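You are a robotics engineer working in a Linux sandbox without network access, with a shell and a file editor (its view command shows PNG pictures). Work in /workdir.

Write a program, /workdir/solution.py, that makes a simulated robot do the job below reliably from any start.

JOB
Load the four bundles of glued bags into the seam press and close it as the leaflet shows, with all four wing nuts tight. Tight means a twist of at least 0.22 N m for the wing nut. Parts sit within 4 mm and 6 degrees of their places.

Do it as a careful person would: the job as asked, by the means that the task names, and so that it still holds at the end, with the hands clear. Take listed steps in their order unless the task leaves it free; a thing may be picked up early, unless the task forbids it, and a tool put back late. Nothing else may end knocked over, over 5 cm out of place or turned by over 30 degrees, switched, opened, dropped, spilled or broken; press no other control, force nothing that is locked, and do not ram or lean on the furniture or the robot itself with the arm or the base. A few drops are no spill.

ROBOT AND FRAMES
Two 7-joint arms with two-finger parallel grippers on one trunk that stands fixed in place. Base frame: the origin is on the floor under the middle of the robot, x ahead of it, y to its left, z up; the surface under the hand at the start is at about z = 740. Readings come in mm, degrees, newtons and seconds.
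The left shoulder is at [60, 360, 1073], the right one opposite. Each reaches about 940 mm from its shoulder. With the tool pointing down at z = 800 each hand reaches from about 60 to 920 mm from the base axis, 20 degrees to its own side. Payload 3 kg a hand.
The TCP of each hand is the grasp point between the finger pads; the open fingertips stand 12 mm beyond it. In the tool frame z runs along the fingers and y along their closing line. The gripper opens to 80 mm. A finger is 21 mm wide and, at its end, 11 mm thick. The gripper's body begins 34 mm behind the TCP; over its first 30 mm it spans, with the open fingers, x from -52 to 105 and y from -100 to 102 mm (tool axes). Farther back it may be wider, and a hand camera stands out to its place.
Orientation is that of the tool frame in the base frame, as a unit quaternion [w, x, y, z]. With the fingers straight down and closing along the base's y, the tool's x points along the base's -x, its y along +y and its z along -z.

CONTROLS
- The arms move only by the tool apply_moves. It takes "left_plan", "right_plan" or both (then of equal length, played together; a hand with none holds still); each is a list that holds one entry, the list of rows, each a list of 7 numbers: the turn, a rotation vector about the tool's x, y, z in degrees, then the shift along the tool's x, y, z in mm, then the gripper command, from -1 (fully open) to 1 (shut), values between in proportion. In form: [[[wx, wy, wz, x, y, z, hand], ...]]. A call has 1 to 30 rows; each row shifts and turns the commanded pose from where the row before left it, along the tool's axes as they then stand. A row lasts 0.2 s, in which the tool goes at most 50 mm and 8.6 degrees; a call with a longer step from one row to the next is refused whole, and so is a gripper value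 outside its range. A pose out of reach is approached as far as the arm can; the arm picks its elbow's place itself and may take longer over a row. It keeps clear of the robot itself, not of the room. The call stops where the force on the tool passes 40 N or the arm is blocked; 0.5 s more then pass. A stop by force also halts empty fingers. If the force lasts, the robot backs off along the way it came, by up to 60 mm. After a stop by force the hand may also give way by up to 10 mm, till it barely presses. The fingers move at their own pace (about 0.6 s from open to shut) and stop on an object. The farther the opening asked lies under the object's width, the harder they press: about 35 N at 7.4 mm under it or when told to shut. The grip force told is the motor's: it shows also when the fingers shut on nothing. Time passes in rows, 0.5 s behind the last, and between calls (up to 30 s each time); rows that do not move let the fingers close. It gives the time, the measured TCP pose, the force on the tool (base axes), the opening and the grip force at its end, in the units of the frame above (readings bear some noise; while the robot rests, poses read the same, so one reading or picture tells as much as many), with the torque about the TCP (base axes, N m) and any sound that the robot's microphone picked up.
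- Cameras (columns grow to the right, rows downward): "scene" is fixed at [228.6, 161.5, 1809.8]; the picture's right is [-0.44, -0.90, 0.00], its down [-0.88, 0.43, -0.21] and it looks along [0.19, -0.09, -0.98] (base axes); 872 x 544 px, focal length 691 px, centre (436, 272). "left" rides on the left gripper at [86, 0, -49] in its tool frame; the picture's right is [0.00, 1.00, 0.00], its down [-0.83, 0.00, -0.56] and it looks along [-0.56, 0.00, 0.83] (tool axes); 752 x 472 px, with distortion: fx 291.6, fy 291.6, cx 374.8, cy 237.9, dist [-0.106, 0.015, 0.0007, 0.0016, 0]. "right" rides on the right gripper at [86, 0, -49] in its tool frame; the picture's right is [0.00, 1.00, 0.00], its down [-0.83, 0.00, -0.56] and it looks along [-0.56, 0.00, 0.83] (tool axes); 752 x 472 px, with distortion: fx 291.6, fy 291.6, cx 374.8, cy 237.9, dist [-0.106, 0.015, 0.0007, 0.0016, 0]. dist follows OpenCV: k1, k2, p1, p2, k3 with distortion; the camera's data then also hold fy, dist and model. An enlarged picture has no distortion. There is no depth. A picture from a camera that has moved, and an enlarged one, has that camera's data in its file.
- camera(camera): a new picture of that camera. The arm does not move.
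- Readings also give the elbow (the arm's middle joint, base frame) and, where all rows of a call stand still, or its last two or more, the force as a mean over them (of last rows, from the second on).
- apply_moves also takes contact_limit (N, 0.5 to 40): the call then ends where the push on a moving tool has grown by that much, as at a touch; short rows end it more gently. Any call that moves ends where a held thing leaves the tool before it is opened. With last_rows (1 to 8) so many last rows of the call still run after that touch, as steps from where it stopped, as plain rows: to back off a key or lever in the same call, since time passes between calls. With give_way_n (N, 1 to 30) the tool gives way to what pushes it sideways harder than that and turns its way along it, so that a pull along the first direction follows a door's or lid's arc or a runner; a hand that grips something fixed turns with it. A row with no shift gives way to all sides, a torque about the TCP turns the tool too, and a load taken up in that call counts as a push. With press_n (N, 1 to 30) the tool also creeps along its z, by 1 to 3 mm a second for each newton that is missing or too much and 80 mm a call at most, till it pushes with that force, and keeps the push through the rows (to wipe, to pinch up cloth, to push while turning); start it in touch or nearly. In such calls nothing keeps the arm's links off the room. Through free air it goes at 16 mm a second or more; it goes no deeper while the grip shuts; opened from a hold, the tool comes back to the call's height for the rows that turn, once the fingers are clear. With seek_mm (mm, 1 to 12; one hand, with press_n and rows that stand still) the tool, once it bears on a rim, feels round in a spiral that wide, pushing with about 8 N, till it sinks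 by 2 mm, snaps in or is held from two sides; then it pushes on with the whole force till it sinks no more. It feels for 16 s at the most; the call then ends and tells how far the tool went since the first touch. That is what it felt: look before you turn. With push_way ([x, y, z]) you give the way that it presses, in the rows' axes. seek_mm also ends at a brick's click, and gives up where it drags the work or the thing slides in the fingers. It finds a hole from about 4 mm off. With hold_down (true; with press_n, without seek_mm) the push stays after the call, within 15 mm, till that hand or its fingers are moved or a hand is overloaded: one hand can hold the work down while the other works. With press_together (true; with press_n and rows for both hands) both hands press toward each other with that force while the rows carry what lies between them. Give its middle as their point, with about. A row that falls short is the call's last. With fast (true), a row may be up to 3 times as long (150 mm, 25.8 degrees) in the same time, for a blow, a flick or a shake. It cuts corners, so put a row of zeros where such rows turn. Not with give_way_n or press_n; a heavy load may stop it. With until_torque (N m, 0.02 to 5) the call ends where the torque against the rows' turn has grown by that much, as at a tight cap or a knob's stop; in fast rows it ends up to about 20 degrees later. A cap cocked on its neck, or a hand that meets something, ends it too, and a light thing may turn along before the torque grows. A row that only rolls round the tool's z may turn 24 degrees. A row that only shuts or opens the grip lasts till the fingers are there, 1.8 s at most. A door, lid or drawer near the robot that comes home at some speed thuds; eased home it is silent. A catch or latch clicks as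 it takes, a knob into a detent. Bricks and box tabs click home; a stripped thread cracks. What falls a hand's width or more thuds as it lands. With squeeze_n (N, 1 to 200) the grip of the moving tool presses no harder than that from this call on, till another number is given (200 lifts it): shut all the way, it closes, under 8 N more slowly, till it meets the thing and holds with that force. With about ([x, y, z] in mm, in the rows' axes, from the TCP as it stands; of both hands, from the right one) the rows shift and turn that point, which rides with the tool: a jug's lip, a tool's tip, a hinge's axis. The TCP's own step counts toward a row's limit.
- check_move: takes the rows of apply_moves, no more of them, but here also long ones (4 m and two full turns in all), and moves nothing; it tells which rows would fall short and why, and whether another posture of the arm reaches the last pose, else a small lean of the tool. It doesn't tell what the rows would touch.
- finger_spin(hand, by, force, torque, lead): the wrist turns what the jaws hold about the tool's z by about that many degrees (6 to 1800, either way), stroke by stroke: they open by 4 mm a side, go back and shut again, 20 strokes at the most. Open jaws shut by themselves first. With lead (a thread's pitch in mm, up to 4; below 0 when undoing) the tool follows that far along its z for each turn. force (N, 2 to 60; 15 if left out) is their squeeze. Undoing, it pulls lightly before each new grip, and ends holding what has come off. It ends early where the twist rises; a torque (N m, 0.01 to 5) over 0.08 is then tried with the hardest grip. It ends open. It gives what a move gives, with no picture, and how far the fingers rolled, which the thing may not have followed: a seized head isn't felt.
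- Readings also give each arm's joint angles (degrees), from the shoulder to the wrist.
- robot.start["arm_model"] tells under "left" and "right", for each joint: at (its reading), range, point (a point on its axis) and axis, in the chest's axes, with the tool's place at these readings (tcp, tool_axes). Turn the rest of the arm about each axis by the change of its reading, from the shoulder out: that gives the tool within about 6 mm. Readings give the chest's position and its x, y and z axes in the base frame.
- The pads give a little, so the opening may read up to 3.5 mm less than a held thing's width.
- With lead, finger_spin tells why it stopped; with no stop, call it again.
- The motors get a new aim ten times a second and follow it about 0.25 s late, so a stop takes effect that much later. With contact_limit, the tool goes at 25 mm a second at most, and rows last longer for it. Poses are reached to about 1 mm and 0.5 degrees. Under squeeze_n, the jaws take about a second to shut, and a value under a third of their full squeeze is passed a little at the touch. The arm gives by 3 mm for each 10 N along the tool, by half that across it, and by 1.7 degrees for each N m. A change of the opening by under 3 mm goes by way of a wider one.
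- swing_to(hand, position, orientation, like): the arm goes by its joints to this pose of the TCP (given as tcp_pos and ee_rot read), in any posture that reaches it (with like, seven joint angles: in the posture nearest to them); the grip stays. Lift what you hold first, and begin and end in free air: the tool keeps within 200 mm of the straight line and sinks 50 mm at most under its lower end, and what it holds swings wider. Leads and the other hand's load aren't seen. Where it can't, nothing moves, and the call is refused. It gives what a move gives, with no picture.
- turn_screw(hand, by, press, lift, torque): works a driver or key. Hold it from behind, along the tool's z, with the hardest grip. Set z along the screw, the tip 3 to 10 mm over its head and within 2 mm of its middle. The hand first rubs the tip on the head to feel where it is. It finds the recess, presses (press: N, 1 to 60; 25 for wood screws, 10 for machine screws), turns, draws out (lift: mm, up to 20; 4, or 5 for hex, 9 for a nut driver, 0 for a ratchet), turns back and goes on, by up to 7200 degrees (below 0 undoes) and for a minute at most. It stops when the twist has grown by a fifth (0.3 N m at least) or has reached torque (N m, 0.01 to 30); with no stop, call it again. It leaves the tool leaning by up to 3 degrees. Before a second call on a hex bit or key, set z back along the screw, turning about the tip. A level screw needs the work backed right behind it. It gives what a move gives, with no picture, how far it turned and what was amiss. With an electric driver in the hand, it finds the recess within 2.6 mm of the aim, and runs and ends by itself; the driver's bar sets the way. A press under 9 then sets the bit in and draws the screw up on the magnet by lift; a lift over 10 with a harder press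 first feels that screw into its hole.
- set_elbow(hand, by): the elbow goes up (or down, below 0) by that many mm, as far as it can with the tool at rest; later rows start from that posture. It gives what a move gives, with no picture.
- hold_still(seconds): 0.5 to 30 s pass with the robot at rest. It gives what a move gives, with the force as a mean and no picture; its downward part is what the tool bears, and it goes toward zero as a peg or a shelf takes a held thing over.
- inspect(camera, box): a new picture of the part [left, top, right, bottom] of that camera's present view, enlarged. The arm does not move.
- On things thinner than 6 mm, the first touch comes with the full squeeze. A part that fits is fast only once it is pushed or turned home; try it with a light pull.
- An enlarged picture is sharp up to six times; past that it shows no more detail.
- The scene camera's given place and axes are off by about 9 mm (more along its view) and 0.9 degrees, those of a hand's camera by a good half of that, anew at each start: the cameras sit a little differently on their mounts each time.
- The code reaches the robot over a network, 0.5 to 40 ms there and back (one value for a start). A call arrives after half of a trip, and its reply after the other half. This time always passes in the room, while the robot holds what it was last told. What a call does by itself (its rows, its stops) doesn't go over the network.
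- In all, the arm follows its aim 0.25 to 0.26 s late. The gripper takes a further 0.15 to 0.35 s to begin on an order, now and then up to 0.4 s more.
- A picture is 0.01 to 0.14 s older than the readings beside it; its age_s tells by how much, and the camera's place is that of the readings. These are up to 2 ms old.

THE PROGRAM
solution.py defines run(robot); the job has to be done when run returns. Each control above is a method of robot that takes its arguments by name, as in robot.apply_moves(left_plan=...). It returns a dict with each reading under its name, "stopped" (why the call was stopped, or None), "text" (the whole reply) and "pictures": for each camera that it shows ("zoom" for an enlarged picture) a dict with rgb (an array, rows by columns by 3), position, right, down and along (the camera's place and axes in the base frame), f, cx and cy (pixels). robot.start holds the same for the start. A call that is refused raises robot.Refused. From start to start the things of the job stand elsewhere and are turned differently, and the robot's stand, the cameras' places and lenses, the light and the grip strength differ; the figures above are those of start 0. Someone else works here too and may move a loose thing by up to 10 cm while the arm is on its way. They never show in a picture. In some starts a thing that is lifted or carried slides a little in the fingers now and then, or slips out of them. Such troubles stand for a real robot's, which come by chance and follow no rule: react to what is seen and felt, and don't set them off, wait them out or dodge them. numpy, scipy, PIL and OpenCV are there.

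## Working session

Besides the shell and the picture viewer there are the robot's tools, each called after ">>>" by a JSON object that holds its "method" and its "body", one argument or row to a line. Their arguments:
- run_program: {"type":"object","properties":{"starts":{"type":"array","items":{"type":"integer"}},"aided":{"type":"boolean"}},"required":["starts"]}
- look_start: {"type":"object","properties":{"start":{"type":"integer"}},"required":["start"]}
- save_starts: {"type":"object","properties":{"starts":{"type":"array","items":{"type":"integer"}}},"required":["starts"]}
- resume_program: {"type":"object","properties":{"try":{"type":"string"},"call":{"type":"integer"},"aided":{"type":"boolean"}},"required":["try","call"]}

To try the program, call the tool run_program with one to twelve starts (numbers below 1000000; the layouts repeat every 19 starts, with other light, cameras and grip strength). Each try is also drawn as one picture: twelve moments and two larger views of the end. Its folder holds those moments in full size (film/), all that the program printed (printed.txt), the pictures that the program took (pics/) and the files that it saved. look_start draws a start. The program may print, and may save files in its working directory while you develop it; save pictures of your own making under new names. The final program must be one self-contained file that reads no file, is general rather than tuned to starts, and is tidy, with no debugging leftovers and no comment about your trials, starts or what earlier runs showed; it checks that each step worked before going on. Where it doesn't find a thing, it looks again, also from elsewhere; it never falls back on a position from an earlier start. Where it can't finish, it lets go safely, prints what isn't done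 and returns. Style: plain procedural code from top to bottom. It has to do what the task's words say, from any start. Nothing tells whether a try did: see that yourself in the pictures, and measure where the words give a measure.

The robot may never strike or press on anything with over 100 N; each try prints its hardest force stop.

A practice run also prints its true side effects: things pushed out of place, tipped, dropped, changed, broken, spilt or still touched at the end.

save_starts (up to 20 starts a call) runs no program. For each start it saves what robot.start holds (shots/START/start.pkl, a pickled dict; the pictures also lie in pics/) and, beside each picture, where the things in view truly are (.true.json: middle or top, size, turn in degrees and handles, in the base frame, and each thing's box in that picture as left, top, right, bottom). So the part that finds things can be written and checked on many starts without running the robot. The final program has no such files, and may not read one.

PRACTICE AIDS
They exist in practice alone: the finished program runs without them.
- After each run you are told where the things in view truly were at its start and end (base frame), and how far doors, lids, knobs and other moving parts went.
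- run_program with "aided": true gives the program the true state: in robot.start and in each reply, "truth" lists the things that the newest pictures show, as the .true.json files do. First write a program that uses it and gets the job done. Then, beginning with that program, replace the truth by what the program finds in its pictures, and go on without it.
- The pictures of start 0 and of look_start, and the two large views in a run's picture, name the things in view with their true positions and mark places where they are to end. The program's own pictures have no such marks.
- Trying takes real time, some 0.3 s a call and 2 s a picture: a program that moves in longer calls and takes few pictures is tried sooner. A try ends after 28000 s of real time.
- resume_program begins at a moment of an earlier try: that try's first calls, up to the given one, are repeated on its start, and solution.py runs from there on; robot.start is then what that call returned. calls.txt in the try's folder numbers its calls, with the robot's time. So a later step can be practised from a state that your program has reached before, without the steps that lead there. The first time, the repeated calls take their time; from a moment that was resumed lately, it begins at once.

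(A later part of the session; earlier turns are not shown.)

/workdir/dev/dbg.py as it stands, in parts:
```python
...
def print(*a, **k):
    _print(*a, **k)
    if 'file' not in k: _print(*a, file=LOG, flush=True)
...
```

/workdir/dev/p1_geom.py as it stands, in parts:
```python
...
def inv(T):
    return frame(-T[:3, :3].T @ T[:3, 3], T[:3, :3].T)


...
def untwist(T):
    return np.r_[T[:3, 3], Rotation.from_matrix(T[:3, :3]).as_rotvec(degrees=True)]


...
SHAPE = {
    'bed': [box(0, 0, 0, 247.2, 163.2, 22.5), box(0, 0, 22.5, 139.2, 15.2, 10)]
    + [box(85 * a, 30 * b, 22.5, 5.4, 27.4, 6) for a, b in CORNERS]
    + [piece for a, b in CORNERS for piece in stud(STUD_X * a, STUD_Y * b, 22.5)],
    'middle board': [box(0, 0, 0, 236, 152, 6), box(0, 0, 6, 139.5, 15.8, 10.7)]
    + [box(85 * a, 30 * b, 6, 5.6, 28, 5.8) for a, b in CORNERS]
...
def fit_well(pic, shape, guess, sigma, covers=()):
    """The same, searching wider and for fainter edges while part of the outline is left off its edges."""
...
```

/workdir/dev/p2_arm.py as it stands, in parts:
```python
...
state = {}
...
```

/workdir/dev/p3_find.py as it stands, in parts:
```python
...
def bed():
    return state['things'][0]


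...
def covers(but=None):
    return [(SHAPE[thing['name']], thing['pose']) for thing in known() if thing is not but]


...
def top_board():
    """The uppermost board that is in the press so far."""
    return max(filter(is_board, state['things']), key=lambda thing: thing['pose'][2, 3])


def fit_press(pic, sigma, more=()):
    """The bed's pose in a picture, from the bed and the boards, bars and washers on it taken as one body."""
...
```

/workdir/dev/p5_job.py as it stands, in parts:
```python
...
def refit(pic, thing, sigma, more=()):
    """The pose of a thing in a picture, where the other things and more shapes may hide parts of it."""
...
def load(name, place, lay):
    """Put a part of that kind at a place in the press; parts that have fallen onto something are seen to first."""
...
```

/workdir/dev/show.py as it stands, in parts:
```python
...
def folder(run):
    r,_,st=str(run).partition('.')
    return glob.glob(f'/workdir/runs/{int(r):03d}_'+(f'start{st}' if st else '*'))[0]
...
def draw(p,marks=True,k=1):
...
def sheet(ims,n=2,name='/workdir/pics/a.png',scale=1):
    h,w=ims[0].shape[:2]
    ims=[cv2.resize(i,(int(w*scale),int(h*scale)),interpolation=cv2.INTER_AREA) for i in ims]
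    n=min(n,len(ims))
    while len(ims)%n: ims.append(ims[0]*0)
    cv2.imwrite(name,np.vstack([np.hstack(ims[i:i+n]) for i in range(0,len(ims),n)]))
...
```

```bash
cd /workdir/dev; cat p3_find.py
```

```text
# ---------------------------------------------------------------- finding things

COUNT = {'bed': 1, 'leaflet': 1, 'top board': 1, 'middle board': 1, 'clamp bar': 2, 'bundle': 4, 'wing nut': 4, 'washer': 4}
KIND = {**{name: name for name in COUNT}, 'bar on edge': 'clamp bar'}
SMALL = ('washer', 'wing nut')
BOARDS = ('bed', 'middle board', 'top board')
WIDE = ('leaflet', 'top board', 'middle board')
# How a part may lie after a fall: its turns about x and y.
TOPPLED = {'washer': [(90, 0), (25, 0)], 'wing nut': [(90, 18), (90, 0), (90, -18), (120, 0), (30, 0), (0, 30)]}
TILTED = list(product((-30, -15, 0, 15, 30), (-24, -12, 0, 12, 24)))
# Colour beside the table's, in logarithms: the least and the most of brightness, red over green and green over blue.
TINT = {'bed': [(-2, .02, -1), (2, 1, 1)], 'leaflet': [(-2, -1, -1), (2, 1, .1)],
        'top board': [(-2, -1, -1), (2, -.17, 1)], 'middle board': [(-2, -.03, -1), (2, .3, 1)],
        'bundle': [(.05, -1, -1), (2, 1, 1)], 'clamp bar': [(-2, -1, -1), (2, 1, -.02)],
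        'wing nut': [(-2, -.12, .06), (2, .26, 2)], 'washer': [(-4, -.25, -1), (-.05, .05, .06)]}
WORKTOP = np.array([[160., -520], [880, 640]])
BEHIND = 550
VIEWS = [('left', 560, 260, 1230), ('right', 560, -220, 1230), ('left', 470, 90, 1180), ('right', 440, -90, 1180),
         ('left', 640, 150, 1170), ('right', 640, -130, 1170)]


def bed():
    return state['things'][0]


def known():
    return [thing for thing in state['things'] if not thing['lost']]


def covers(but=None):
    return [(SHAPE[thing['name']], thing['pose']) for thing in known() if thing is not but]


def missing(name):
    return COUNT[KIND[name]] - sum(KIND[thing['name']] == KIND[name] for thing in known())


def shown(pic, name, pose, but=None):
    """The share of a thing in that pose that a picture can show."""
    points = put(pose, surface(name))
    seen = in_view(pic, points)
    for shape, other in covers(but):
        seen &= ~hidden(put(inv(other), points), put(inv(other), pic['camera'][:3, 3]), shape, -2)
    return seen.mean()


def grid(area, z, cell):
    x, y = np.meshgrid(*[np.arange(lo, hi, cell) for lo, hi in area.T], indexing='ij')
    return np.stack([x, y, np.full(x.shape, float(z))], 2)


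def from_above(pic, image, points):
    """An image of the camera, laid out on a grid of points; and where the camera sees that grid."""
    uv = pixels(pic, put(inv(pic['camera']), points.reshape(-1, 3))).reshape(*points.shape[:2], 2)
    few = points[::3, ::3]
    seen = in_view(pic, few.reshape(-1, 3)).reshape(few.shape[:2]).astype(np.uint8)
    return sample(image, uv), cv2.resize(seen, points.shape[1::-1], interpolation=cv2.INTER_NEAREST) > 0


def tints(rgb):
    return np.log(rgb + 10.) @ np.array([[0, 1, 0], [1, -1, 1], [0, 0, -1]])


def colour(pic, points):
    points = points[in_view(pic, points)]
    if not len(points):
        return np.full(3, np.nan)
    return tints(np.median(sample(pic['rgb'], pixels(pic, put(inv(pic['camera']), points))[None])[0], 0))


def has_colour(pic, name, pose):
    tint = colour(pic, put(pose, surface(name) * [.85, .85, 1])) - state['table colour']
    least, most = TINT[KIND[name]]
    return (tint > least).all() and (tint < most).all()


def peaks(score, apart_by, count):
    found = np.argwhere(score == cv2.dilate(score, np.ones((apart_by, apart_by))))
    return found[np.argsort(-score[tuple(found.T)].astype(float))[:count]]


def edge_maps(pic, points):
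    """How clearly an edge runs in each of eight directions, if what the picture shows lies on that grid."""
    image, seen = from_above(pic, soft(pic), points)
    gx, gy = cv2.Sobel(image, -1, 0, 1) / 8, cv2.Sobel(image, -1, 1, 0) / 8
    xx, xy, yy = [np.einsum('ijk,ijk->ij', a, b) for a, b in ((gx, gx), (gx, gy), (gy, gy))]
    across = [np.sqrt(np.abs(xx * np.sin(a) ** 2 - xy * np.sin(2 * a) + yy * np.cos(a) ** 2)) for a in np.arange(8) * np.pi / 8]
    maps = [np.where(seen, np.maximum(across[k] - across[k - 4], 0) / (across[k] + .04), .2) for k in range(8)]
    return [(255 * cv2.GaussianBlur(m, (0, 0), .7)).astype(np.uint8) for m in maps]


def guesses(pic, area, cell, name, rests, count):
    """The likeliest poses of a thing in an area, by sliding and turning its outline over the picture's edges."""
    found, maps = [], {}
    margin = int(np.linalg.norm(surface(name), axis=1).max() / cell) + 2
    nx, ny = grid(area, 0, cell).shape[:2]
    for rest in rests:
        eye = put(inv(rest), [0, 0, 1e4])
        points, along = outline(SHAPE[name], eye, 1.5 * cell)
        seen = ~hidden(points, eye, SHAPE[name], -.2) & (np.abs(along @ rest[2, :3]) < .9) & (put(rest, points)[:, 2] < rest[2, 3] + 112)
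        some = slice(None, None, 1 + seen.sum() // 130)
        points, along = put(rest, points[seen][some]), along[seen][some] @ rest[:3, :3].T
        heights = 2.5 * cell * np.rint(points[:, 2] / cell / 2.5)
        for z in set(heights) - set(maps):
            maps[z] = edge_maps(pic, grid(area + cell * margin * np.array([[-1], [1]]), z, cell))
        step = np.degrees(2 * cell / np.linalg.norm(points[:, :2], axis=1).max())
        best, best_yaw = np.zeros((nx, ny), np.uint16), np.zeros((nx, ny))
        for yaw in np.arange(-20, 20, step) if name == 'leaflet' else np.arange(0, 360 if lean_of(rest) > 1 else 180, step):
            cells = np.rint(points @ turn('z', yaw).T / cell).astype(int) + margin
            ways = np.rint((np.degrees(np.arctan2(along[:, 1], along[:, 0])) + yaw) / 22.5).astype(int) % 8
            score = np.zeros((nx, ny), np.uint16)
            for (i, j, _), z, way in zip(cells, heights, ways):
                score += maps[z][way][i:i + nx, j:j + ny]
            best_yaw[score > best] = yaw
            best = np.maximum(best, score)
        found += [(best[i, j] / len(points), flat((*(area[0] + cell * np.array([i, j])), 0), best_yaw[i, j]) @ rest)
                  for i, j in peaks(best, 15, count)]
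    return [pose for _, pose in sorted(found, key=lambda pair: -pair[0])[:count]]


def resting(name, z, about_x=0., about_y=0.):
    """The pose of a thing, leaning so, that has its middle over the origin and its lowest point at that height."""
    R = turn('y', about_y) @ turn('x', about_x)
    points = surface(name) @ R.T
    return frame(np.r_[-(points.max(0) + points.min(0))[:2] / 2, z - points[:, 2].min()], R)


def middle(name, pose):
    return put(pose, (surface(name).min(0) + surface(name).max(0)) / 2)


def blobs(pic, area, name, count):
    """Where a picture shows spots of a small part's size and colour: their places on the table or on other things."""
    points = grid(area, TABLE + 10, 1.5)
    image, seen = from_above(pic, pic['rgb'], points)
    light, red, yellow = np.moveaxis(tints(cv2.GaussianBlur(image, (0, 0), 1)) - state['table colour'], 2, 0).astype(np.float32)
    brass = yellow - 2 * np.abs(red - .08)
    black = -light / 2 - 2 * np.maximum(np.abs(red + .1) - .12, 0) - np.maximum(yellow, 0)
    like = cv2.GaussianBlur(np.clip(brass, 0, .6) if name == 'wing nut' else np.clip(black, -.2, .6), (0, 0), 3)
    padded = np.pad(like, 17, 'edge')
    rim = [padded[i:i + len(like), j:j + len(like.T)] for i, j, _ in np.rint(ring_points(np.full(3, 17), 17, 9)[0]).astype(int)]
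    bump = like - cv2.GaussianBlur(like, (0, 0), 8)
    score = np.where(seen & (bump == cv2.dilate(bump, np.ones((7, 7)))), like - np.sort(rim, 0)[-4], 0)
    tops, eye, found = obstacles(known(), pic['camera'], None, np.inf), pic['camera'][:3, 3], []
    for i, j in peaks(score, 15, count):
        ray = points[i, j] + np.arange(120, -1, -2)[:, None] * (eye - points[i, j]) / (eye[2] - TABLE - 10)
        floor = np.array([tops[near, 2].max(initial=TABLE) for near in cKDTree(tops[:, :2]).query_ball_point(ray[:, :2], 4)])
        k = np.argmax(ray[:, 2] <= floor + 10.01)
        if score[i, j] > .05:
            found.append(np.r_[ray[k, :2], floor[k]])
    return found


def taken(name, pose):
    """Whether a thing in that pose would lie where a known thing is, or is only that thing seen again."""
    for thing in known():
        if KIND[thing['name']] == KIND[name] and name not in SMALL and not thing['loaded'] and apart(thing['pose'], pose) < 20 \
                and abs(nearest(yaw_of(inv(thing['pose']) @ pose), 0, 180)) < 6 and not on_table(pose):
            return True
        solid = surface(thing['name'])
        inside = put(inv(thing['pose']) @ pose, surface(name) * [.8, .8, 0])
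        top = SHAPE[thing['name']][0][2][2] if thing['name'] not in SMALL else solid[:, 2].max()
        if ((inside > np.r_[solid.min(0)[:2], -300]) & (inside < np.r_[solid.max(0)[:2], top - 3])).all(1).mean() > .2:
            return True
    return False


def best_fit(pic, name, poses, sigma):
    fits = [fit(pic, SHAPE[name], pose, sigma, covers()) for pose in poses]
    log('    spot', name, [round(float(q), 2) for _, q in fits], max(fits, key=lambda pair: pair[1])[0][:3, 3], lean_of(max(fits, key=lambda pair: pair[1])[0]))  # DEV
    return max(fits, key=lambda pair: pair[1])


def around(point, reach):
    return point[:2] + reach * np.array([[-1.], [1]])


def enlarged(pic, name, pose):
    return look(pic['hand'], middle(name, pose), 170 if name in SMALL else 3 * np.ptp(surface(name)[:, :2]))


def believable(pic, name, pose, quality):
    """Whether a fit is a thing of that kind; it takes more where a closer look has shown none before."""
    refuted = any(apart(pose, old) < 15 and not on_table(pose) for old in state['refuted'])
    least = .88 if refuted or name == 'bar on edge' else .68 if name in SMALL else .85 if name == 'leaflet' else .78
    return quality > least and shown(pic, name, pose) > .6 and has_colour(pic, name, pose) and not taken(name, pose)


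def note(name, pose):
    """Enter a thing that was found, in the place of the nearest lost one of its kind."""
    lost = [thing for thing in state['things'] if KIND[thing['name']] == KIND[name] and thing['lost']]
    if not lost:
        lost = [dict(name=name, pose=pose, loaded=name == 'bed')]
        state['things'] += lost
    min(lost, key=lambda thing: apart(thing['pose'], pose)).update(
        name=name, pose=pose if name == 'leaflet' else lying(pose), lost=False)


def spot_small(pic, area, name):
    """Likely poses of washers or nuts in a picture, each fitted in an enlarged one."""
    tries = missing(name) + 3
    for point in blobs(pic, area, name, 12):
        upright = shifted(resting(name, 0), point)
        if tries and not taken(name, upright):
            tries -= 1
            zoom = enlarged(pic, name, upright)
            pose, quality = best_fit(zoom, name, guesses(zoom, around(point, 14), .6, name, [resting(name, point[2])], 2), [1, 1, 1.5, 1.5, 1.5, 1.5])
            if quality < .75 and state['started']:
                rests = [resting(name, point[2], *lean) for lean in TOPPLED[name]]
                pose, quality = best_fit(zoom, name, [pose] + guesses(zoom, around(point, 14), .6, name, rests, 5), [1, 1, 1.5, 6, 6, 6])
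            yield pose, quality


def spot_large(pic, area, name, fallen):
    """Likely poses of a larger thing that lies flat on the table or, if it has fallen, on other things."""
    tries = missing(name) + 2
    heights = TABLE + np.arange(0, 115 if fallen else 1, 14)
    rests = [frame((0, 0, z), turn('y', -60 * (name == 'leaflet'))) for z in heights]
    for pose in guesses(pic, area, 2.5, name, rests, 12 * len(rests)):
        if tries and not taken(name, pose) and has_colour(pic, name, pose):
            tries -= 1
            zoom = enlarged(pic, name, pose)
            pose, quality = best_fit(zoom, name, [pose], [3, 3, 4, 1, 1, 2])
            if fallen and quality < .85:
                rests = [resting(name, z, *lean) for z in heights for lean in TILTED]
                pose, quality = best_fit(zoom, name, [pose] + guesses(zoom, around(middle(name, pose), 40), 2.5, name, rests, 6), [3, 3, 6, 5, 4, 2])
            yield pose, quality


def spot(pic, name, doubtful, near=None, fallen=False):
    """Note the missing things of a kind that a picture shows; those not flat on the table go to the doubtful."""
    points = grid(WORKTOP if near is None else around(near, 150), TABLE, 10).reshape(-1, 3)
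    points = points[in_view(pic, points) & (points[:, 0] > (BEHIND if name == 'leaflet' else 0)), :2]
    if len(points) < 200 or not missing(name):
        return
    area = np.array([points.min(0), points.max(0)])
    for pose, quality in spot_small(pic, area, name) if name in SMALL else spot_large(pic, area, name, fallen):
        if believable(pic, name, pose, quality):
            if on_table(pose) or name in ('bed', 'leaflet'):
                note(name, pose)
            else:
                doubtful.append((quality, name, pose))
        if not missing(name):
            break


def lying(pose):
    return level(pose) if lean_of(pose) < 2.5 and pose[2, 2] > 0 else pose


def move_press(board, pose):
    """Move the press, with all that is in it, so that one of its boards has that pose."""
    change = level(pose) @ inv(board['pose'])
    change[2, 3] = np.clip(bed()['pose'][2, 3] + change[2, 3], TABLE - 3, TABLE + 3) - bed()['pose'][2, 3]
    for thing in state['things']:
        if thing['loaded']:
            thing['pose'] = level(change @ thing['pose'])


def rise(hand, z=TABLE + 210):
    if tool(hand)[2, 3] < z - 10:
        go(hand, up(tool(hand), z - tool(hand)[2, 3]))


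def park(hand, work=(0, 0)):
    """Take a hand aside, clear of where the other one is to work, to where its camera watches the press."""
    p = np.array([690 if work[0] < 480 and work[1] * SIDE[hand] > 130 else 560, 340 * SIDE[hand], 1230])
    x, y, _ = (bed()['pose'][:3, 3] if state['things'] else [0, 0, 0]) - p
    if np.linalg.norm(tool(hand)[:3, 3] - p) > 20:
        rise(hand)
        swing(hand, tool_at(p, np.degrees(np.arctan2(y, x))))


def overview(hand, *point):
    if apart(tool(OTHER[hand]), frame(point)) < 420 or tool(OTHER[hand])[2, 3] < 1150:
        park(OTHER[hand])
    rise(hand)
    swing(hand, tool_at(point, 0, 20))
    pic = look(hand)
    state['table colour'] = colour(pic, grid(np.array([[260, -400], [760, 500]]), TABLE, 10).reshape(-1, 3))
    return pic


def is_board(thing):
    return thing['loaded'] and thing['name'] in BOARDS


def top_board():
    """The uppermost board that is in the press so far."""
    return max(filter(is_board, state['things']), key=lambda thing: thing['pose'][2, 3])


def fit_press(pic, sigma, more=()):
    """The bed's pose in a picture, from the bed and the boards, bars and washers on it taken as one body."""
    shape, others = [], list(more)
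    for thing in known():
        if thing['loaded'] and thing['name'] not in ('bundle', 'wing nut'):
            shape += placed(SHAPE[thing['name']], inv(bed()['pose']) @ thing['pose'])
        else:
            others.append((SHAPE[thing['name']], thing['pose']))
    pose, quality = fit_well(pic, shape, bed()['pose'], sigma, others)
    log('    press', pic['hand'], untwist(inv(bed()['pose']) @ pose), quality)  # DEV
    return pose, quality


def find_press(pic):
    """Find the press anew; tells whether the picture shows it."""
    old, board = bed()['pose'], top_board()
    height = board['pose'][2, 3] - old[2, 3]
    for again in (False, True):
        for pose in guesses(pic, around(old[:3, 3], 130), 2.5, board['name'], [flat((0, 0, old[2, 3] + height), 0)], 3) if again else [old]:
            move_press(bed(), flat((*pose[:2, 3], old[2, 3]), nearest(yaw_of(pose), yaw_of(old), 180)))
            pose, quality = fit_press(look(pic['hand'], put(bed()['pose'], [0, 0, 50]), 420), [3, 3, 1.5, .3, .3, 1.5])
            move_press(bed(), pose if quality > .7 else old)
            if quality > .7:
                return True
    return False


def check_places(pics):
    """Measure the loose things anew; one that these pictures should show and don't is lost."""
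    for thing in state['things']:
        name = thing['name']
        pic = max(pics[-1:] if name in WIDE else pics, key=lambda pic: round(shown(pic, name, thing['pose'], thing), 1))
        if not thing['loaded'] and name != 'leaflet' and shown(pic, name, thing['pose'], thing) > .75:
            thing['lost'] = True
            pose, quality = fit(pic, SHAPE[name], thing['pose'], [1.5, 1.5, 1, .3, .3, 1], covers())
            if quality < .8:
                pose, quality = best_fit(enlarged(pic, name, thing['pose']), name, [thing['pose']], [2, 2, 1.5, 1, 1, 2])
            if believable(pic, name, pose, quality) and on_table(pose) == on_table(thing['pose']):
                thing.update(pose=lying(pose), lost=False)


def look_round(hand, thing, doubtful):
    """Look for a lost thing round the place where it was last, in any way that it may have fallen."""
    name, near = KIND[thing['name']], thing['pose'][:3, 3]
    pic = look(hand, near, 650)
    if name == 'clamp bar':
        spot(pic, 'bar on edge', doubtful, near)
    spot(pic, name, doubtful, near, fallen=True)


def survey():
    """Find the press and all loose things, from one place after the other till none is missing."""
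    press_found, doubtful = False, []
    for k, (hand, x, y, z) in enumerate(VIEWS):
        wide = overview(hand, x, y, z)
        press_found = press_found or find_press(wide)
        pics = [look(hand, [near, y + 25 * SIDE[hand], TABLE], 760) for near in (x - 180, x + 100)] + [wide]
        check_places(pics)
        for _, name, pose in sorted(doubtful, key=lambda doubt: -doubt[0]):
            if missing(name) and not taken(name, pose) and shown(wide, name, pose) > .6:
                pose, quality = best_fit(enlarged(wide, name, pose), name, [pose], [3, 3, 3, 3, 3, 3])
                if believable(wide, name, pose, quality):
                    note(name, pose)
        for name in COUNT:
            for pic in pics[-1:] if name in WIDE else pics[:-1]:
                spot(pic, name, doubtful)
        for thing in state['things']:
            if thing['lost'] and thing['name'] not in SMALL:
                look_round(hand, thing, doubtful)
        log('  survey', hand, {name: missing(name) for name in COUNT if missing(name)}, len(doubtful))  # DEV
        if k and press_found and not any(map(missing, COUNT)):
            break


def calibrate(hand):
    """Find how a hand's camera sits on its mount, from five views of the bed; tells whether they agree."""
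    park(OTHER[hand])
    centre, views = put(bed()['pose'], [0, 0, 45]), []
    for yaw, tilt in ((0, 30), (-20, 0), (-85, 0), (-150, 0), (-75, 25)):
        swing(hand, aimed_at(centre, 330, yaw * SIDE[hand], tilt, -6))
        pic = look(hand, centre, 400)
        poses = [flat(pose[:3, 3], nearest(yaw_of(pose), yaw_of(bed()['pose']), 180))
                 for pose in [bed()['pose']] + guesses(pic, around(centre, 50), 2.5, 'bed', [frame((0, 0, TABLE))], 2)]
        pose, quality = max((fit(pic, SHAPE['bed'], pose, [6, 6, 8, .7, .7, 1.5]) for pose in poses), key=lambda pair: pair[1])
        told = frame(pic['position'], np.array([pic['right'], pic['down'], pic['along']]).T)
        log('    cal', untwist(inv(bed()['pose']) @ pose), quality)  # DEV
        if quality > .7:
            views.append((pic['tool'] @ twist(untwist(inv(pic['tool']) @ told @ inv(MOUNT)) / 2), inv(pic['camera']) @ pose))
    if len(views) < 4:
        return False

    def miss(x):
        errors = [untwist(inv(G) @ flat(x[6:9], x[9]) @ inv(C) @ inv(MOUNT @ twist(x[:6]))) for G, C in views]
        return np.r_[np.ravel(errors / np.array([.5, .5, .5, .1, .1, .1])), x[:3] / 4, x[3:6] / .5, x[8] - TABLE]
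    x = least_squares(miss, np.r_[np.zeros(6), bed()['pose'][:3, 3], yaw_of(bed()['pose'])], loss='soft_l1', f_scale=2).x
    log('mount', hand, x, np.sqrt(np.mean(miss(x) ** 2)))  # DEV
    state['mount'][hand] = MOUNT @ twist(x[:6])
    move_press(bed(), flat(x[6:9], x[9]))
    return np.mean(miss(x) ** 2) < 16


def find_bed():
    """Look for the empty press bed from one place after the other; tells whether it was found."""
    state['things'] = []
    for view in 2 * VIEWS:
        if missing('bed'):
            spot(overview(*view), 'bed', [])
    return not missing('bed')


def get_ready():
    """Measure both cameras on the press bed, and find all the parts; tells whether that worked."""
    if state['things']: return True  # DEV
    for hand in SIDE:
        rise(hand, TABLE + 330)
    if not any(find_bed() and all(map(calibrate, SIDE)) for _ in range(3)):
        return False
    survey()
    state['started'] = True
    state['table'] = cv2.convexHull(obstacles(state['things'], np.eye(4), None, np.inf)[:, :2].astype(np.float32))
    return True
```

```bash
cd /workdir/dev; cat show.py; python show.py 47.68 317 358 335 211 >/dev/null; ls -la /workdir/pics/a.png
```

```text
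import sys,pickle,glob,cv2,numpy as np
def folder(run):
    r,_,st=str(run).partition('.')
    return glob.glob(f'/workdir/runs/{int(r):03d}_'+(f'start{st}' if st else '*'))[0]
def load(run):
    d=folder(run)
    P=pickle.load(open(d+'/pics.pkl','rb'))
    for p in P: p['rgb']=cv2.imdecode(p['png'],1)
    return P
def draw(p,marks=True,k=1):
    im=cv2.resize(p['rgb'],None,fx=k,fy=k,interpolation=cv2.INTER_CUBIC)[:,:,::-1].copy()
    for uv,good in (p.get('marks',[]) if marks else []):
        for u,g in zip(uv,good):
            u=np.rint((u+.5)*k-.5).astype(int)
            cv2.circle(im,(int(u[0]),int(u[1])),1 if k>1 else 0,(255,255,0) if g else (0,0,255),-1)
            if k==1 and 0<=u[1]<im.shape[0] and 0<=u[0]<im.shape[1]-1: im[u[1],u[0]+1]=(255,255,0) if g else (0,0,255)
    cv2.putText(im,str(p.get('call','')),(5,20),0,.7,(255,0,255),2)
    return im
def sheet(ims,n=2,name='/workdir/pics/a.png',scale=1):
    h,w=ims[0].shape[:2]
    ims=[cv2.resize(i,(int(w*scale),int(h*scale)),interpolation=cv2.INTER_AREA) for i in ims]
    n=min(n,len(ims))
    while len(ims)%n: ims.append(ims[0]*0)
    cv2.imwrite(name,np.vstack([np.hstack(ims[i:i+n]) for i in range(0,len(ims),n)]))
if __name__=='__main__':
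    P=load(sys.argv[1]); print([p['call'] for p in P])
    a=[x for x in sys.argv[2:] if x!='n']
    sel=[p for p in P if not a or any((int(x.split('-')[0])<=p['call']<=int(x.split('-')[-1])) for x in a)]
    n=len(sel)
    sheet([draw(p,'n' not in sys.argv) for p in sel],2 if n<=6 else 3 if n<=12 else 4,scale=1 if n<=4 else .85 if n<=6 else .66 if n<=12 else .5)
def picfile(run,call):
    d=folder(run)
    calls=[int(l.split()[0]) for l in open(d+'/calls.txt') if l.split()[-1] in('camera','inspect')]
    fs=sorted((f for f in glob.glob(d+'/pics/*.json') if '/000_' not in f),key=lambda f:int(f.split('/')[-1].split('_')[0]))
    return fs[calls.index(call)][:-5]
-rw-r--r-- 1 agent agent 1723641 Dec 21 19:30 /workdir/pics/a.png
```

View /workdir/pics/a.png

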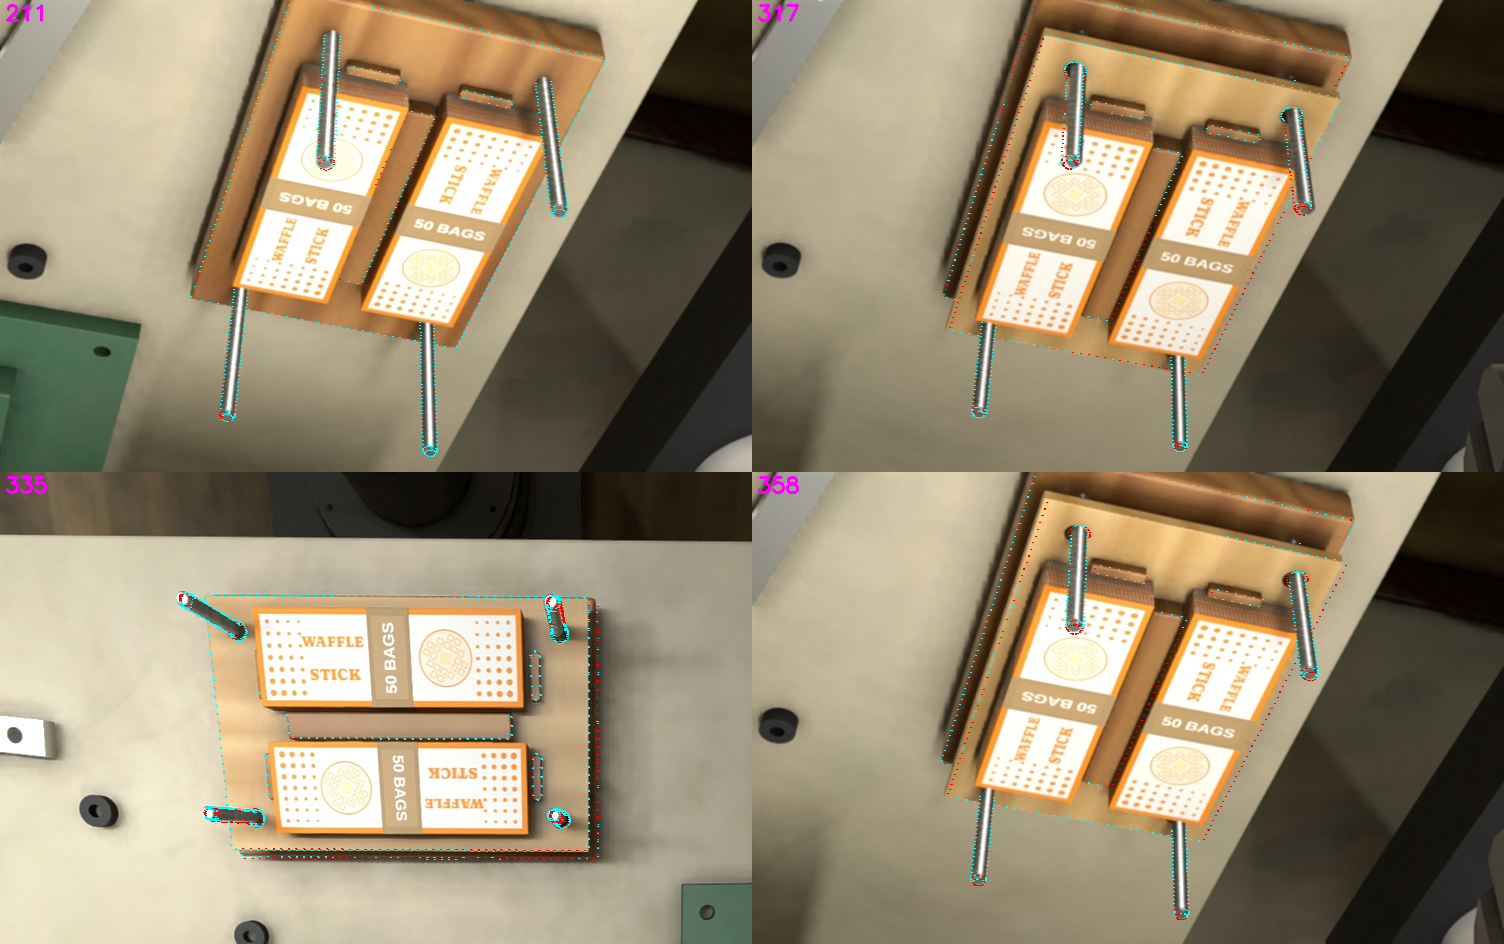

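```bash
cd /workdir/dev; cat t47.py; cat dbg.py; sed -n '150,345p' p1_geom.py
```

```text
import pickle,time,sys
from show import load as loadp, folder, draw, sheet
for f in ('p1_geom.py','p2_arm.py','p3_find.py','p4_plan.py','p5_job.py'): exec(open(f).read())
np.set_printoptions(precision=2,suppress=True)
name='bar on edge'; true=(502,-98)
state.update(pickle.loads(pickle.load(open(folder('43.74')+'/points.pkl','rb'))[6]))
bar=min((t for t in state['things'] if KIND[t['name']]=='clamp bar'),key=lambda t:apart(t['pose'],frame((*true,0)))); bar['lost']=True
ims=[]
for pic in loadp('43.74'):
    if pic['call'] in (475,480,501,538):
        pic['marks']=[]
        for k,g in enumerate(guesses(pic,around(np.array(true),150),2.5,name,[frame((0,0,TABLE))],6)):
            if not taken(name,g):
                T,q=fit(pic,SHAPE[name],g,[3,3,4,1,1,2],covers()); print(pic['call'],k,T[:3,3],q,shown(pic,name,T))
        ims.append(draw(pic))
sheet(ims)
import pickle, time
PICS = []
T_START = time.time()
LOG = open('log.txt', 'w')
_print = print
def print(*a, **k):
    _print(*a, **k)
    if 'file' not in k: _print(*a, file=LOG, flush=True)
def log(*a):
    with np.printoptions(precision=2, suppress=True, linewidth=200):
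        print(f"[{state.get('calls', 0)} {state['readings']['time']:.0f}s]", *[round(float(v), 2) if isinstance(v, (float, np.floating)) else v for v in a], file=LOG, flush=True)
def extra(reply):
    return [l for l in reply['text'].split('\n') if not l.startswith(('time', 'left_', 'right_', 'chest')) and 'joints allow' not in l]
def note_call(control, reply):
    e = [l.replace("; the commanded pose now lies on the row's line, as far along as the tool got", '').replace('the force on the tool changed by as much as was asked', 'touch') for l in extra(reply) if not l.startswith(('stops so far', 'hardest press', 'taken')) and 'times; it has' not in l]
    if e: log('    *', control, e)
    if 'left_elbow' in reply:
        y = reply['left_elbow'][1]
        if y > max(410, state.get('elbow_y', 0)) + 3:
            state['elbow_y'] = y; log('    ! left elbow', reading('left', 'elbow'), reading('left', 'joint angles'))
def keep(pic):
    pic['call'] = state['calls']
    pic['marks'] = []
    q = {k: v for k, v in pic.items() if k not in ('soft', 'rgb', 'maps')}
    q['png'] = cv2.imencode('.jpg', pic['rgb'], [cv2.IMWRITE_JPEG_QUALITY, 97, cv2.IMWRITE_JPEG_SAMPLING_FACTOR, cv2.IMWRITE_JPEG_SAMPLING_FACTOR_444])[1]
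    PICS.append(q)
def dump():
    import resource
    pickle.dump(PICS, open('pics.pkl', 'wb'))
    pickle.dump({k: v for k, v in state.items() if k not in ('robot', 'readings')}, open('state.pkl', 'wb'))
    print('real', round(time.time() - T_START), 'MB', resource.getrusage(0).ru_maxrss // 1000, 'cpu', round(time.process_time()))
def truth(name):
    return [flat([*t['centre'][:2], t['foot_top_z'][0]], t['yaw']) for t in state['robot'].start['truth'] if name in t['name']]
def ft(hand):
    return np.r_[reading(hand, 'force'), reading(hand, 'torque')]

POINTS = {}
SAVED = None
def checkpoint(k):
    state['step'] = k
    POINTS[k] = pickle.dumps({n: ({h: {a: (b[:, :, :0] if a == 'rgb' else b) for a, b in l.items()} for h, l in v.items()} if n == 'lens' else v) for n, v in state.items() if n not in ('robot', 'readings')})
    pickle.dump(POINTS, open('points.pkl', 'wb'))
    log('STEP', k)
def restore():
    if SAVED:
        import base64, zlib
        state.update(pickle.loads(zlib.decompress(base64.b64decode(SAVED))))
        order('hold_still', seconds=.5)

NAMES={'press bed':'bed','glued sleeve bundle':'bundle','thin middle board':'middle board','green top board':'top board','clamp bar':'clamp bar','thick washer':'washer','wing nut':'wing nut'}
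MAX_SETBACKS = 14

def outline(shape, eye, step):
    """Points on the edges of a shape as seen from eye, and the edges' directions there."""
    edges = []
    for kind, *s in shape:
        if kind in ('box', 'panel'):
            lo, hi = s
            c = [(lo[0], lo[1]), (hi[0], lo[1]), (hi[0], hi[1]), (lo[0], hi[1])]
            edges += [line_points((*c[i - 1], hi[2]), (*c[i], hi[2]), 2 * step) for i in range(4)]
        elif kind == 'rod':
            c, r, h = s
            edges.append(ring_points(c + [0, 0, h], r, step / 2))
            d = eye[:2] - c[:2]
            if np.linalg.norm(d) > 3 * r and h > 2:
                for a in np.arctan2(d[1], d[0]) + np.array([-1, 1]) * np.arccos(r / np.linalg.norm(d)):
                    foot = c + [r * np.cos(a), r * np.sin(a), 0]
                    edges.append(line_points(foot, foot + [0, 0, h], step))
        elif kind == 'ring':
            edges.append(ring_points(s[0], s[1], step / 2))
        elif kind == 'plate':
            edges += [line_points(a, b, step) for face in s[0] for a, b in zip(face, face[1:])]
    return np.vstack([e[0] for e in edges]), np.vstack([e[1] for e in edges])


def hidden(points, eye, shape, grow):
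    """Which points the solids of a shape, grown by that much, hide from eye."""
    d = eye - points
    d[np.abs(d) < 1e-9] = 1e-9
    hit = np.zeros(len(points), bool)
    for kind, *s in shape:
        if kind == 'box':
            a, b = (s[0] - grow - points) / d, (s[1] + grow - points) / d
            t0, t1 = np.minimum(a, b).max(1), np.maximum(a, b).min(1)
        elif kind == 'rod':
            c, r, h = s
            q = points[:, :2] - c[:2]
            A, B = (d[:, :2] ** 2).sum(1), (q * d[:, :2]).sum(1)
            root = np.sqrt(np.maximum(B * B - A * ((q * q).sum(1) - (r + grow) ** 2), 0))
            a, b = (c[2] - grow - points[:, 2]) / d[:, 2], (c[2] + h + grow - points[:, 2]) / d[:, 2]
            t0, t1 = np.maximum((-B - root) / A, np.minimum(a, b)), np.minimum((root - B) / A, np.maximum(a, b))
        elif kind == 'plate':
            slope = d @ s[1][:, :3].T + 1e-12
            t = (grow - s[1][:, 3] - points @ s[1][:, :3].T) / slope
            t0, t1 = np.where(slope < 0, t, -np.inf).max(1), np.where(slope > 0, t, np.inf).min(1)
        else:
            continue
        hit |= (t0 < t1) & (t1 > 0) & (t0 < 1)
    return hit


@cache
def surface(name):
    """Points that cover a shape's upper side and mark the rim of its underside."""
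    points = []
    for kind, *s in SHAPE[name]:
        if kind == 'box':
            x, y = np.meshgrid(*[np.linspace(s[0][i], s[1][i], int((s[1][i] - s[0][i]) / 5) + 2) for i in (0, 1)])
            points += [np.c_[x.ravel(), y.ravel(), np.full(x.size, s[1][2])], list(product(*zip(s[0], s[1])))]
        elif kind == 'rod':
            points += [ring_points(s[0] + [0, 0, z], s[1], 3)[0] for z in (0, s[2])]
        elif kind == 'plate':
            points += s[0]
    return np.vstack(points)


def on_table(pose):
    return abs(pose[2, 3] - TABLE) < 4.5 and lean_of(pose) < 2.5 and pose[2, 2] > 0


def obstacles(things, near, but=None, within=230):
    """Points on the things round a pose; if that is on the table, all that stands on the table is put at its height."""
    points = [np.empty((0, 3))]
    for name, pose in [(thing['name'], thing['pose']) for thing in things if thing is not but]:
        points.append(put(up(pose, (near[2, 3] - pose[2, 3]) * (on_table(near) and on_table(pose))), surface(name)))
    points = np.vstack(points)
    return points[np.linalg.norm(points[:, :2] - near[:2, 3], axis=1) < within]


def finger_shape(opening):
    return [box(0, s * (opening / 2 + (inner + outer) / 2), z, 21, outer - inner, h) for s in (-1, 1)
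            for inner, outer, z, h in ((0, 14, 0, 12), (0, 20, -10, 10), (6, 27, -34, 24))]


# ---------------------------------------------------------------- fitting shapes to pictures


def pixels(pic, points):
    """Where points, given in the camera's frame, show in its picture."""
    xy = points[:, :2] / np.maximum(points[:, 2:], 1.)
    if 'dist' in pic:
        k1, k2, p1, p2, k3 = pic['dist']
        x, y = xy.T
        r2 = np.minimum(x * x + y * y, 4.)
        k = 1 + r2 * (k1 + r2 * (k2 + r2 * k3))
        xy = np.c_[x * k + 2 * p1 * x * y + p2 * (r2 + 2 * x * x), y * k + p1 * (r2 + 2 * y * y) + 2 * p2 * x * y]
    return xy * [pic['f'], pic.get('fy', pic['f'])] + [pic['cx'], pic['cy']]


def sample(image, uv):
    uv = uv.astype(np.float32)
    return cv2.remap(image, uv[..., 0], uv[..., 1], cv2.INTER_CUBIC, borderMode=cv2.BORDER_REPLICATE)


def in_view(pic, points, margin=4):
    """Which points of the base frame lie inside the picture and are not behind a finger."""
    uv = pixels(pic, put(inv(pic['camera']), points))
    inside = (uv > margin).all(1) & (uv < np.array(pic['rgb'].shape[1::-1]) - 1 - margin).all(1)
    T = inv(pic['tool'])
    return inside & ~hidden(put(T, points), put(T, pic['camera'][:3, 3]), finger_shape(pic['opening']), .6)


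def soft(pic):
    if 'soft' not in pic:
        pic['soft'] = cv2.GaussianBlur(np.log(pic['rgb'].astype(np.float32) + 40), (0, 0), .8)
    return pic['soft']


def edge_peaks(pic, uv, normal, reach):
    """Offsets and strengths of the colour edges along each normal, in half-pixel steps."""
    s = np.arange(-np.ceil(reach) - 1.5, np.ceil(reach) + 1.6, .5)
    across = uv[:, None] + s[None, :, None] * normal[:, None]
    along = (normal[:, ::-1] * [1, -1])[:, None]
    profile = sum(sample(soft(pic), across + k * along) for k in (-1.5, 0, 1.5)) / 3
    slope = np.linalg.norm(profile[:, 2:] - profile[:, :-2], axis=2)
    a, b, c = slope[:, :-2], slope[:, 1:-1], slope[:, 2:]
    peak = (b > a) & (b >= c) & (b > .015)
    offset = s[2:-2] + .25 * (a - c) / np.minimum(a - 2 * b + c, -1e-6)
    return np.where(peak, offset, 0), np.where(peak, b, 0)


def best_shift(strength, J, sigma, full):
    """Random search for the change of pose that lays most outline points on edges; those of full strength count alike."""
    rng = np.random.default_rng(0)
    some = slice(None, None, 1 + len(J) // 300)
    strength, J = np.minimum(strength[some], full).astype(np.float32) ** .5, J[some]
    n = strength.shape[1]
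    tries = rng.normal(size=(3000, 6)) * sigma * .7
    for blur, spread in ((6, .25), (4, .12), (3, .06), (2, .03), (2, 0)):
        field = cv2.GaussianBlur(cv2.dilate(strength, np.ones((1, 3))), (4 * blur + 1, 1), blur / 1.5)
        field = np.pad(field, ((0, 0), (1, 1)))
        k = np.clip(np.rint(2 * tries @ J.T + (n + 1) / 2), 0, n + 1).astype(int)
        score = field[np.arange(len(J)), k].mean(1) * (1 - .005 * ((tries / sigma) ** 2).sum(1))
        best = tries[np.argsort(-score)[:30]]
        tries = np.vstack([best, np.repeat(best, 50, 0) + rng.normal(size=(1500, 6)) * sigma * spread])
    return best[0]


def fit(pic, shape, guess, sigma, covers=(), full=.3):
    """Refine a pose on the picture's edges; sigma tells how unsure the guess is (shift, turn).

    Gives the pose and the share of the visible outline that lies on an edge.
    """
    sigma = np.array(sigma, float)
    prior = np.diag(sigma ** -2)
    to_camera, eye = inv(pic['camera']), pic['camera'][:3, 3]
    step = np.clip(4 * np.linalg.norm(eye - guess[:3, 3]) / pic['f'], .3, 2.5)
    d = np.zeros(6)
    for tolerance in (None, 4, 2.5, 1.5):
        T = guess @ twist(d)
        points, along = outline(shape, put(inv(T), eye), step)
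        seen = ~hidden(points, put(inv(T), eye), shape, -.2) & in_view(pic, put(T, points))
        for other, pose in covers:
            seen &= ~hidden(put(inv(pose) @ T, points), put(inv(pose), eye), other, .6)
        if seen.sum() < 12:
            return guess, 0.
        points, along = points[seen], along[seen]
        uv = pixels(pic, put(to_camera @ T, points))
        tangent = pixels(pic, put(to_camera @ T, points + .1 * along)) - uv
        normal = tangent[:, ::-1] * [1, -1] / np.maximum(np.linalg.norm(tangent, axis=1), 1e-9)[:, None]
        J = np.stack([((pixels(pic, put(to_camera @ guess @ twist(d + e), points)) - uv) * normal).sum(1) / .02
                      for e in .02 * np.eye(6)], 1)
        if tolerance is None:
            reach = np.clip(2 * np.percentile(np.linalg.norm(J * sigma, axis=1), 80), 5, 120)
            d = best_shift(edge_peaks(pic, uv, normal, reach)[1], J, sigma, full)
            continue
        offset, strength = edge_peaks(pic, uv, normal, tolerance)
        x, rows = np.zeros(6), np.arange(len(points))
        for tol in tolerance * np.array([1, .7, .5, .4]):
            miss = offset - (J @ x)[:, None]
            k = (np.sqrt(strength) * np.exp(-.5 * (miss / tol) ** 2)).argmax(1)
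            weight = np.minimum(strength[rows, k] / .1, 1) / (1 + (2 * miss[rows, k] / tol) ** 2) ** 2 / (tol / 2 + 1) ** 2
            x = np.linalg.solve((J.T * weight) @ J + prior, (J.T * weight) @ offset[rows, k] - prior @ d)
        d = d + x
    good = (np.abs(offset[rows, k] - J @ x) < 1.2) & (strength[rows, k] > .025)
    pic.setdefault('marks', []).append((uv + normal * (J @ x)[:, None], good))  # DEV
    return guess @ twist(d), good.mean()


def fit_well(pic, shape, guess, sigma, covers=()):
    """The same, searching wider and for fainter edges while part of the outline is left off its edges."""
    best = guess, -1
    for wider, full in ((1, .3), (2, .3), (1.5, .06)):
        if best[1] < .9:
            found = fit(pic, shape, guess, wider * np.array(sigma), covers, full)
            best = found if found[1] > best[1] + .04 else best
    return best
```

```bash
cd /workdir/dev; export OMP_NUM_THREADS=1; grep -h " press " ../runs/047_*/log.txt ../runs/043_*/log.txt | awk '{print $NF}' | grep -E '^[0-9.]+$' | sort -n | awk '{a[NR]=$1} END{print NR; for(i=1;i<=20;i++) printf "%s ", a[int(NR*i/100)+1]; print ""}'
cat > t48.py <<'E'
import pickle,time,sys,re
from show import load as loadp, folder, draw, sheet
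for f in ('p1_geom.py','p2_arm.py','p3_find.py','p4_plan.py','p5_job.py'): exec(open(f).read())
def log(*a): pass
np.set_printoptions(precision=2,suppress=True,linewidth=200)
run=sys.argv[1]; lim=float(sys.argv[2])
PT=pickle.load(open(folder(run)+'/points.pkl','rb'))
step=None; todo={}
for l in open(folder(run)+'/log.txt'):
    m=re.match(r'\[(\d+) \d+s\] +(STEP|press) (.*)',l)
    if m and m[2]=='STEP': step=int(m[3])
    elif m and step is not None and float(l.split()[-1])<lim: todo[int(m[1])]=(step,float(l.split()[-1]))
ims=[]
for pic in loadp(run):
    if pic['call'] in todo:
        step,q0=todo[pic['call']]
        state.update(pickle.loads(PT[step]))
        sigma=[3,3,1,.2,.2,.5]
        t=time.time()
        pic['marks']=[]
        T,q=fit_press(pic,sigma)
        pic['marks']=[]
        B,qb=fit_well(pic,SHAPE['bed'],bed()['pose'],sigma,covers(bed()))
        pic['marks']=pic['marks'][-1:]
        line=f"{pic['call']} step {step} was {q0} rigid {q:.2f} {untwist(inv(bed()['pose'])@T)[[0,1,2,5]]} bed {qb:.2f} {untwist(inv(T)@B)[[0,1,2,5]]}"
        if top_board() is not bed():
            M,qm=refit(pic,top_board(),sigma)
            line+=f" board {qm:.2f} {untwist(inv(B@inv(bed()['pose'])@top_board()['pose'])@M)[[0,1,2,5]]}"
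        print(line)
        ims.append(draw(pic))
if ims: sheet(ims[:4])
E
python t48.py 47.68 .8
```

```text
768
0.58 0.61 0.65 0.67 0.68 0.68 0.69 0.7 0.71 0.71 0.72 0.72 0.73 0.73 0.74 0.74 0.75 0.75 0.75 0.76 
250 step 3 was 0.72 rigid 0.73 [-0.06  0.21  0.08 -0.22] bed 0.93 [-1.26  1.6  -0.23  0.37] board 0.91 [ 1.41 -1.98  0.12 -0.06]
317 step 5 was 0.66 rigid 0.66 [ 1.18  0.14 -0.46  0.54] bed 0.91 [-1.92  0.27  0.84 -0.48] board 0.76 [ 1.75 -1.38 -0.16 -0.04]
335 step 5 was 0.75 rigid 0.70 [ 1.89  2.34  0.05 -0.05] bed 0.95 [-1.65  1.44 -0.25  0.02] board 0.95 [ 1.67 -1.44  0.54 -0.  ]
358 step 5 was 0.68 rigid 0.68 [-1.47  0.37 -0.31  0.01] bed 0.93 [-0.92 -0.06 -0.41  0.05] board 0.81 [ 1.31 -1.57  0.2  -0.13]
376 step 5 was 0.77 rigid 0.77 [-0.01  0.88 -1.33 -0.01] bed 0.92 [-0.53  0.84  1.06  0.11] board 0.93 [ 1.52 -2.04  0.15 -0.06]
397 step 5 was 0.67 rigid 0.69 [ 1.39  0.01  0.93 -0.04] bed 0.91 [-0.91 -0.17 -0.45  0.04] board 0.82 [ 1.25 -2.02  0.46 -0.26]
415 step 5 was 0.78 rigid 0.71 [ 0.42  0.24 -1.   -0.44] bed 0.93 [-0.17  1.39  0.37  0.49] board 0.91 [ 1.56 -2.11  0.2  -0.08]
443 step 5 was 0.74 rigid 0.75 [-0.52  0.6  -1.85  0.03] bed 0.93 [-0.37  0.8   1.22  0.12] board 0.92 [ 1.47 -2.01  0.17 -0.08]
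467 step 5 was 0.67 rigid 0.66 [ 2.39 -1.35  0.3   0.4 ] bed 0.90 [-2.    0.21  0.8  -0.49] board 0.79 [ 1.02 -2.19  0.57 -0.21]
485 step 5 was 0.75 rigid 0.71 [ 1.6   0.22 -0.84 -0.38] bed 0.91 [-0.25  1.28  0.03  0.42] board 0.90 [ 1.53 -2.02  0.2  -0.09]
507 step 5 was 0.67 rigid 0.66 [ 0.42 -1.17 -0.69  0.53] bed 0.91 [-2.08  0.26  0.47 -0.48] board 0.79 [ 1.66 -1.42 -0.   -0.06]
525 step 5 was 0.73 rigid 0.71 [ 1.02 -0.45 -0.18 -0.14] bed 0.93 [-1.73  1.75 -1.02  0.31] board 1.00 [ 1.56 -2.16  0.36 -0.07]
546 step 5 was 0.69 rigid 0.70 [1.04 1.27 0.93 0.08] bed 0.90 [-0.86 -0.22 -0.03  0.04] board 0.81 [-0.77 -2.8   2.11 -0.01]
564 step 5 was 0.74 rigid 0.74 [ 0.55  0.99 -2.72 -0.23] bed 0.94 [-0.21  1.33  1.6   0.48] board 0.97 [ 1.58 -1.98  0.07 -0.07]
593 step 5 was 0.76 rigid 0.70 [ 1.73  1.33 -0.17 -0.29] bed 0.93 [-1.58  1.68 -0.37  0.25] board 0.90 [ 1.56 -2.22 -0.22 -0.01]
617 step 5 was 0.68 rigid 0.70 [-0.17 -0.23  2.09  0.03] bed 0.90 [-0.24  0.03 -0.89  0.02] board 0.76 [ 2.31 -1.1  -0.55 -0.05]
637 step 5 was 0.73 rigid 0.72 [ 1.66  1.21 -1.01 -0.04] bed 0.90 [-1.61  1.22 -0.31  0.06] board 0.93 [ 1.61 -1.89  0.6  -0.08]
662 step 5 was 0.69 rigid 0.72 [1.07 2.52 0.91 0.02] bed 0.92 [-0.81 -0.16 -0.15  0.04] board 0.77 [ 1.85 -1.32 -0.26 -0.06]
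682 step 5 was 0.74 rigid 0.72 [ 1.52  0.85  0.03 -0.1 ] bed 0.93 [-1.71  1.68 -0.91  0.24] board 0.95 [ 1.67 -2.04  0.64 -0.08]
706 step 5 was 0.71 rigid 0.67 [ 0.9   1.08 -0.27  0.52] bed 0.91 [-1.86  0.36  0.51 -0.47] board 0.79 [ 1.71 -1.36 -0.14 -0.1 ]
722 step 5 was 0.72 rigid 0.42 [-0.89  0.41  0.17  0.14] bed 0.78 [ 0.    0.01 -0.03  0.01] board 0.23 [ 3.85 -0.17 -0.11 -0.04]
754 step 7 was 0.71 rigid 0.72 [ 2.51 -1.42 -0.34 -0.28] bed 0.68 [-3.76  3.7   0.33  0.45] board 0.85 [-3.74  3.66 -0.34 -0.45]
803 step 8 was 0.79 rigid 0.81 [-0.18 -1.25  1.85 -0.61] bed 0.82 [ 0.99  1.55 -0.94  0.59] board 0.93 [-1.32  1.72 -0.36 -0.09]
812 step 8 was 0.74 rigid 0.73 [ 0.37  0.14  0.03 -0.07] bed 0.84 [-0.06  0.29  0.17  0.04] board 0.84 [ 4.06  0.92  0.11 -0.31]
828 step 9 was 0.74 rigid 0.69 [-0.19 -0.49  0.03 -0.05] bed 0.66 [ 0.34  3.64 -0.65  0.55] board 0.80 [ 2.28  3.72  0.89 -0.62]
837 step 9 was 0.75 rigid 0.76 [-0.33 -0.62 -0.24 -0.12] bed 0.71 [0.57 0.64 0.25 0.11] board 0.95 [-1.26  0.76 -0.01 -0.01]
865 step 10 was 0.79 rigid 0.86 [ 0.42  0.18 -1.91 -0.08] bed 0.86 [0.54 0.68 0.86 0.03] board 0.89 [ 1.41  0.88  0.06 -0.08]
893 step 11 was 0.61 rigid 0.59 [0.45 1.4  0.79 0.22] bed 0.76 [ 1.03  1.78  0.62 -0.38] board 0.92 [-0.66  1.32  0.79 -0.05]
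920 step 12 was 0.77 rigid 0.77 [-0.06 -1.17  1.49  0.05] bed 0.72 [ 0.1   0.06 -0.55 -0.05] board 0.97 [ 1.13  0.89  0.41 -0.1 ]
985 step 13 was 0.78 rigid 0.79 [ 1.32  0.35 -1.91  0.1 ] bed 0.83 [-0.84  0.41  0.49 -0.27] board 0.94 [-1.17  1.27 -0.76 -0.16]
1050 step 14 was 0.77 rigid 0.77 [ 3.39  2.17  0.7  -0.75] bed 0.77 [-1.81  4.83 -0.78  0.18] board 0.82 [-1.14  6.15 -0.11 -0.15]
1114 step 15 was 0.71 rigid 0.72 [-0.48  0.9  -0.98  0.06] bed 0.81 [-0.9   0.07  0.85 -0.05] board 0.95 [-1.54  0.33 -0.52 -0.42]
1196 step 16 was 0.67 rigid 0.66 [-0.3   0.39  0.93  0.06] bed 0.00 [ 0.3  -0.39 -0.93 -0.06] board 1.00 [-1.72 -0.14  1.39  0.03]
1220 step 16 was 0.75 rigid 0.74 [ 0.5   1.    0.91 -0.22] bed 0.86 [-4.91  2.54 -1.02 -0.03] board 0.92 [-2.32  2.84  0.29  0.07]
1245 step 16 was 0.67 rigid 0.67 [ 0.17  1.69 -0.11 -0.02] bed 0.78 [-6.29 -0.4   0.3   0.03] board 0.90 [-12.04   0.07   0.12  -0.16]
1285 step 17 was 0.74 rigid 0.71 [-0.27  1.27  1.   -0.39] bed 0.00 [ 0.27 -1.26 -1.    0.39] board 0.89 [-0.53 -0.78  0.99 -0.33]
1319 step 17 was 0.73 rigid 0.72 [-1.75  1.49 -0.64 -0.06] bed 0.86 [-6.16  0.16  0.84 -0.16] board 0.93 [-11.77   0.9   -0.06  -0.01]
```

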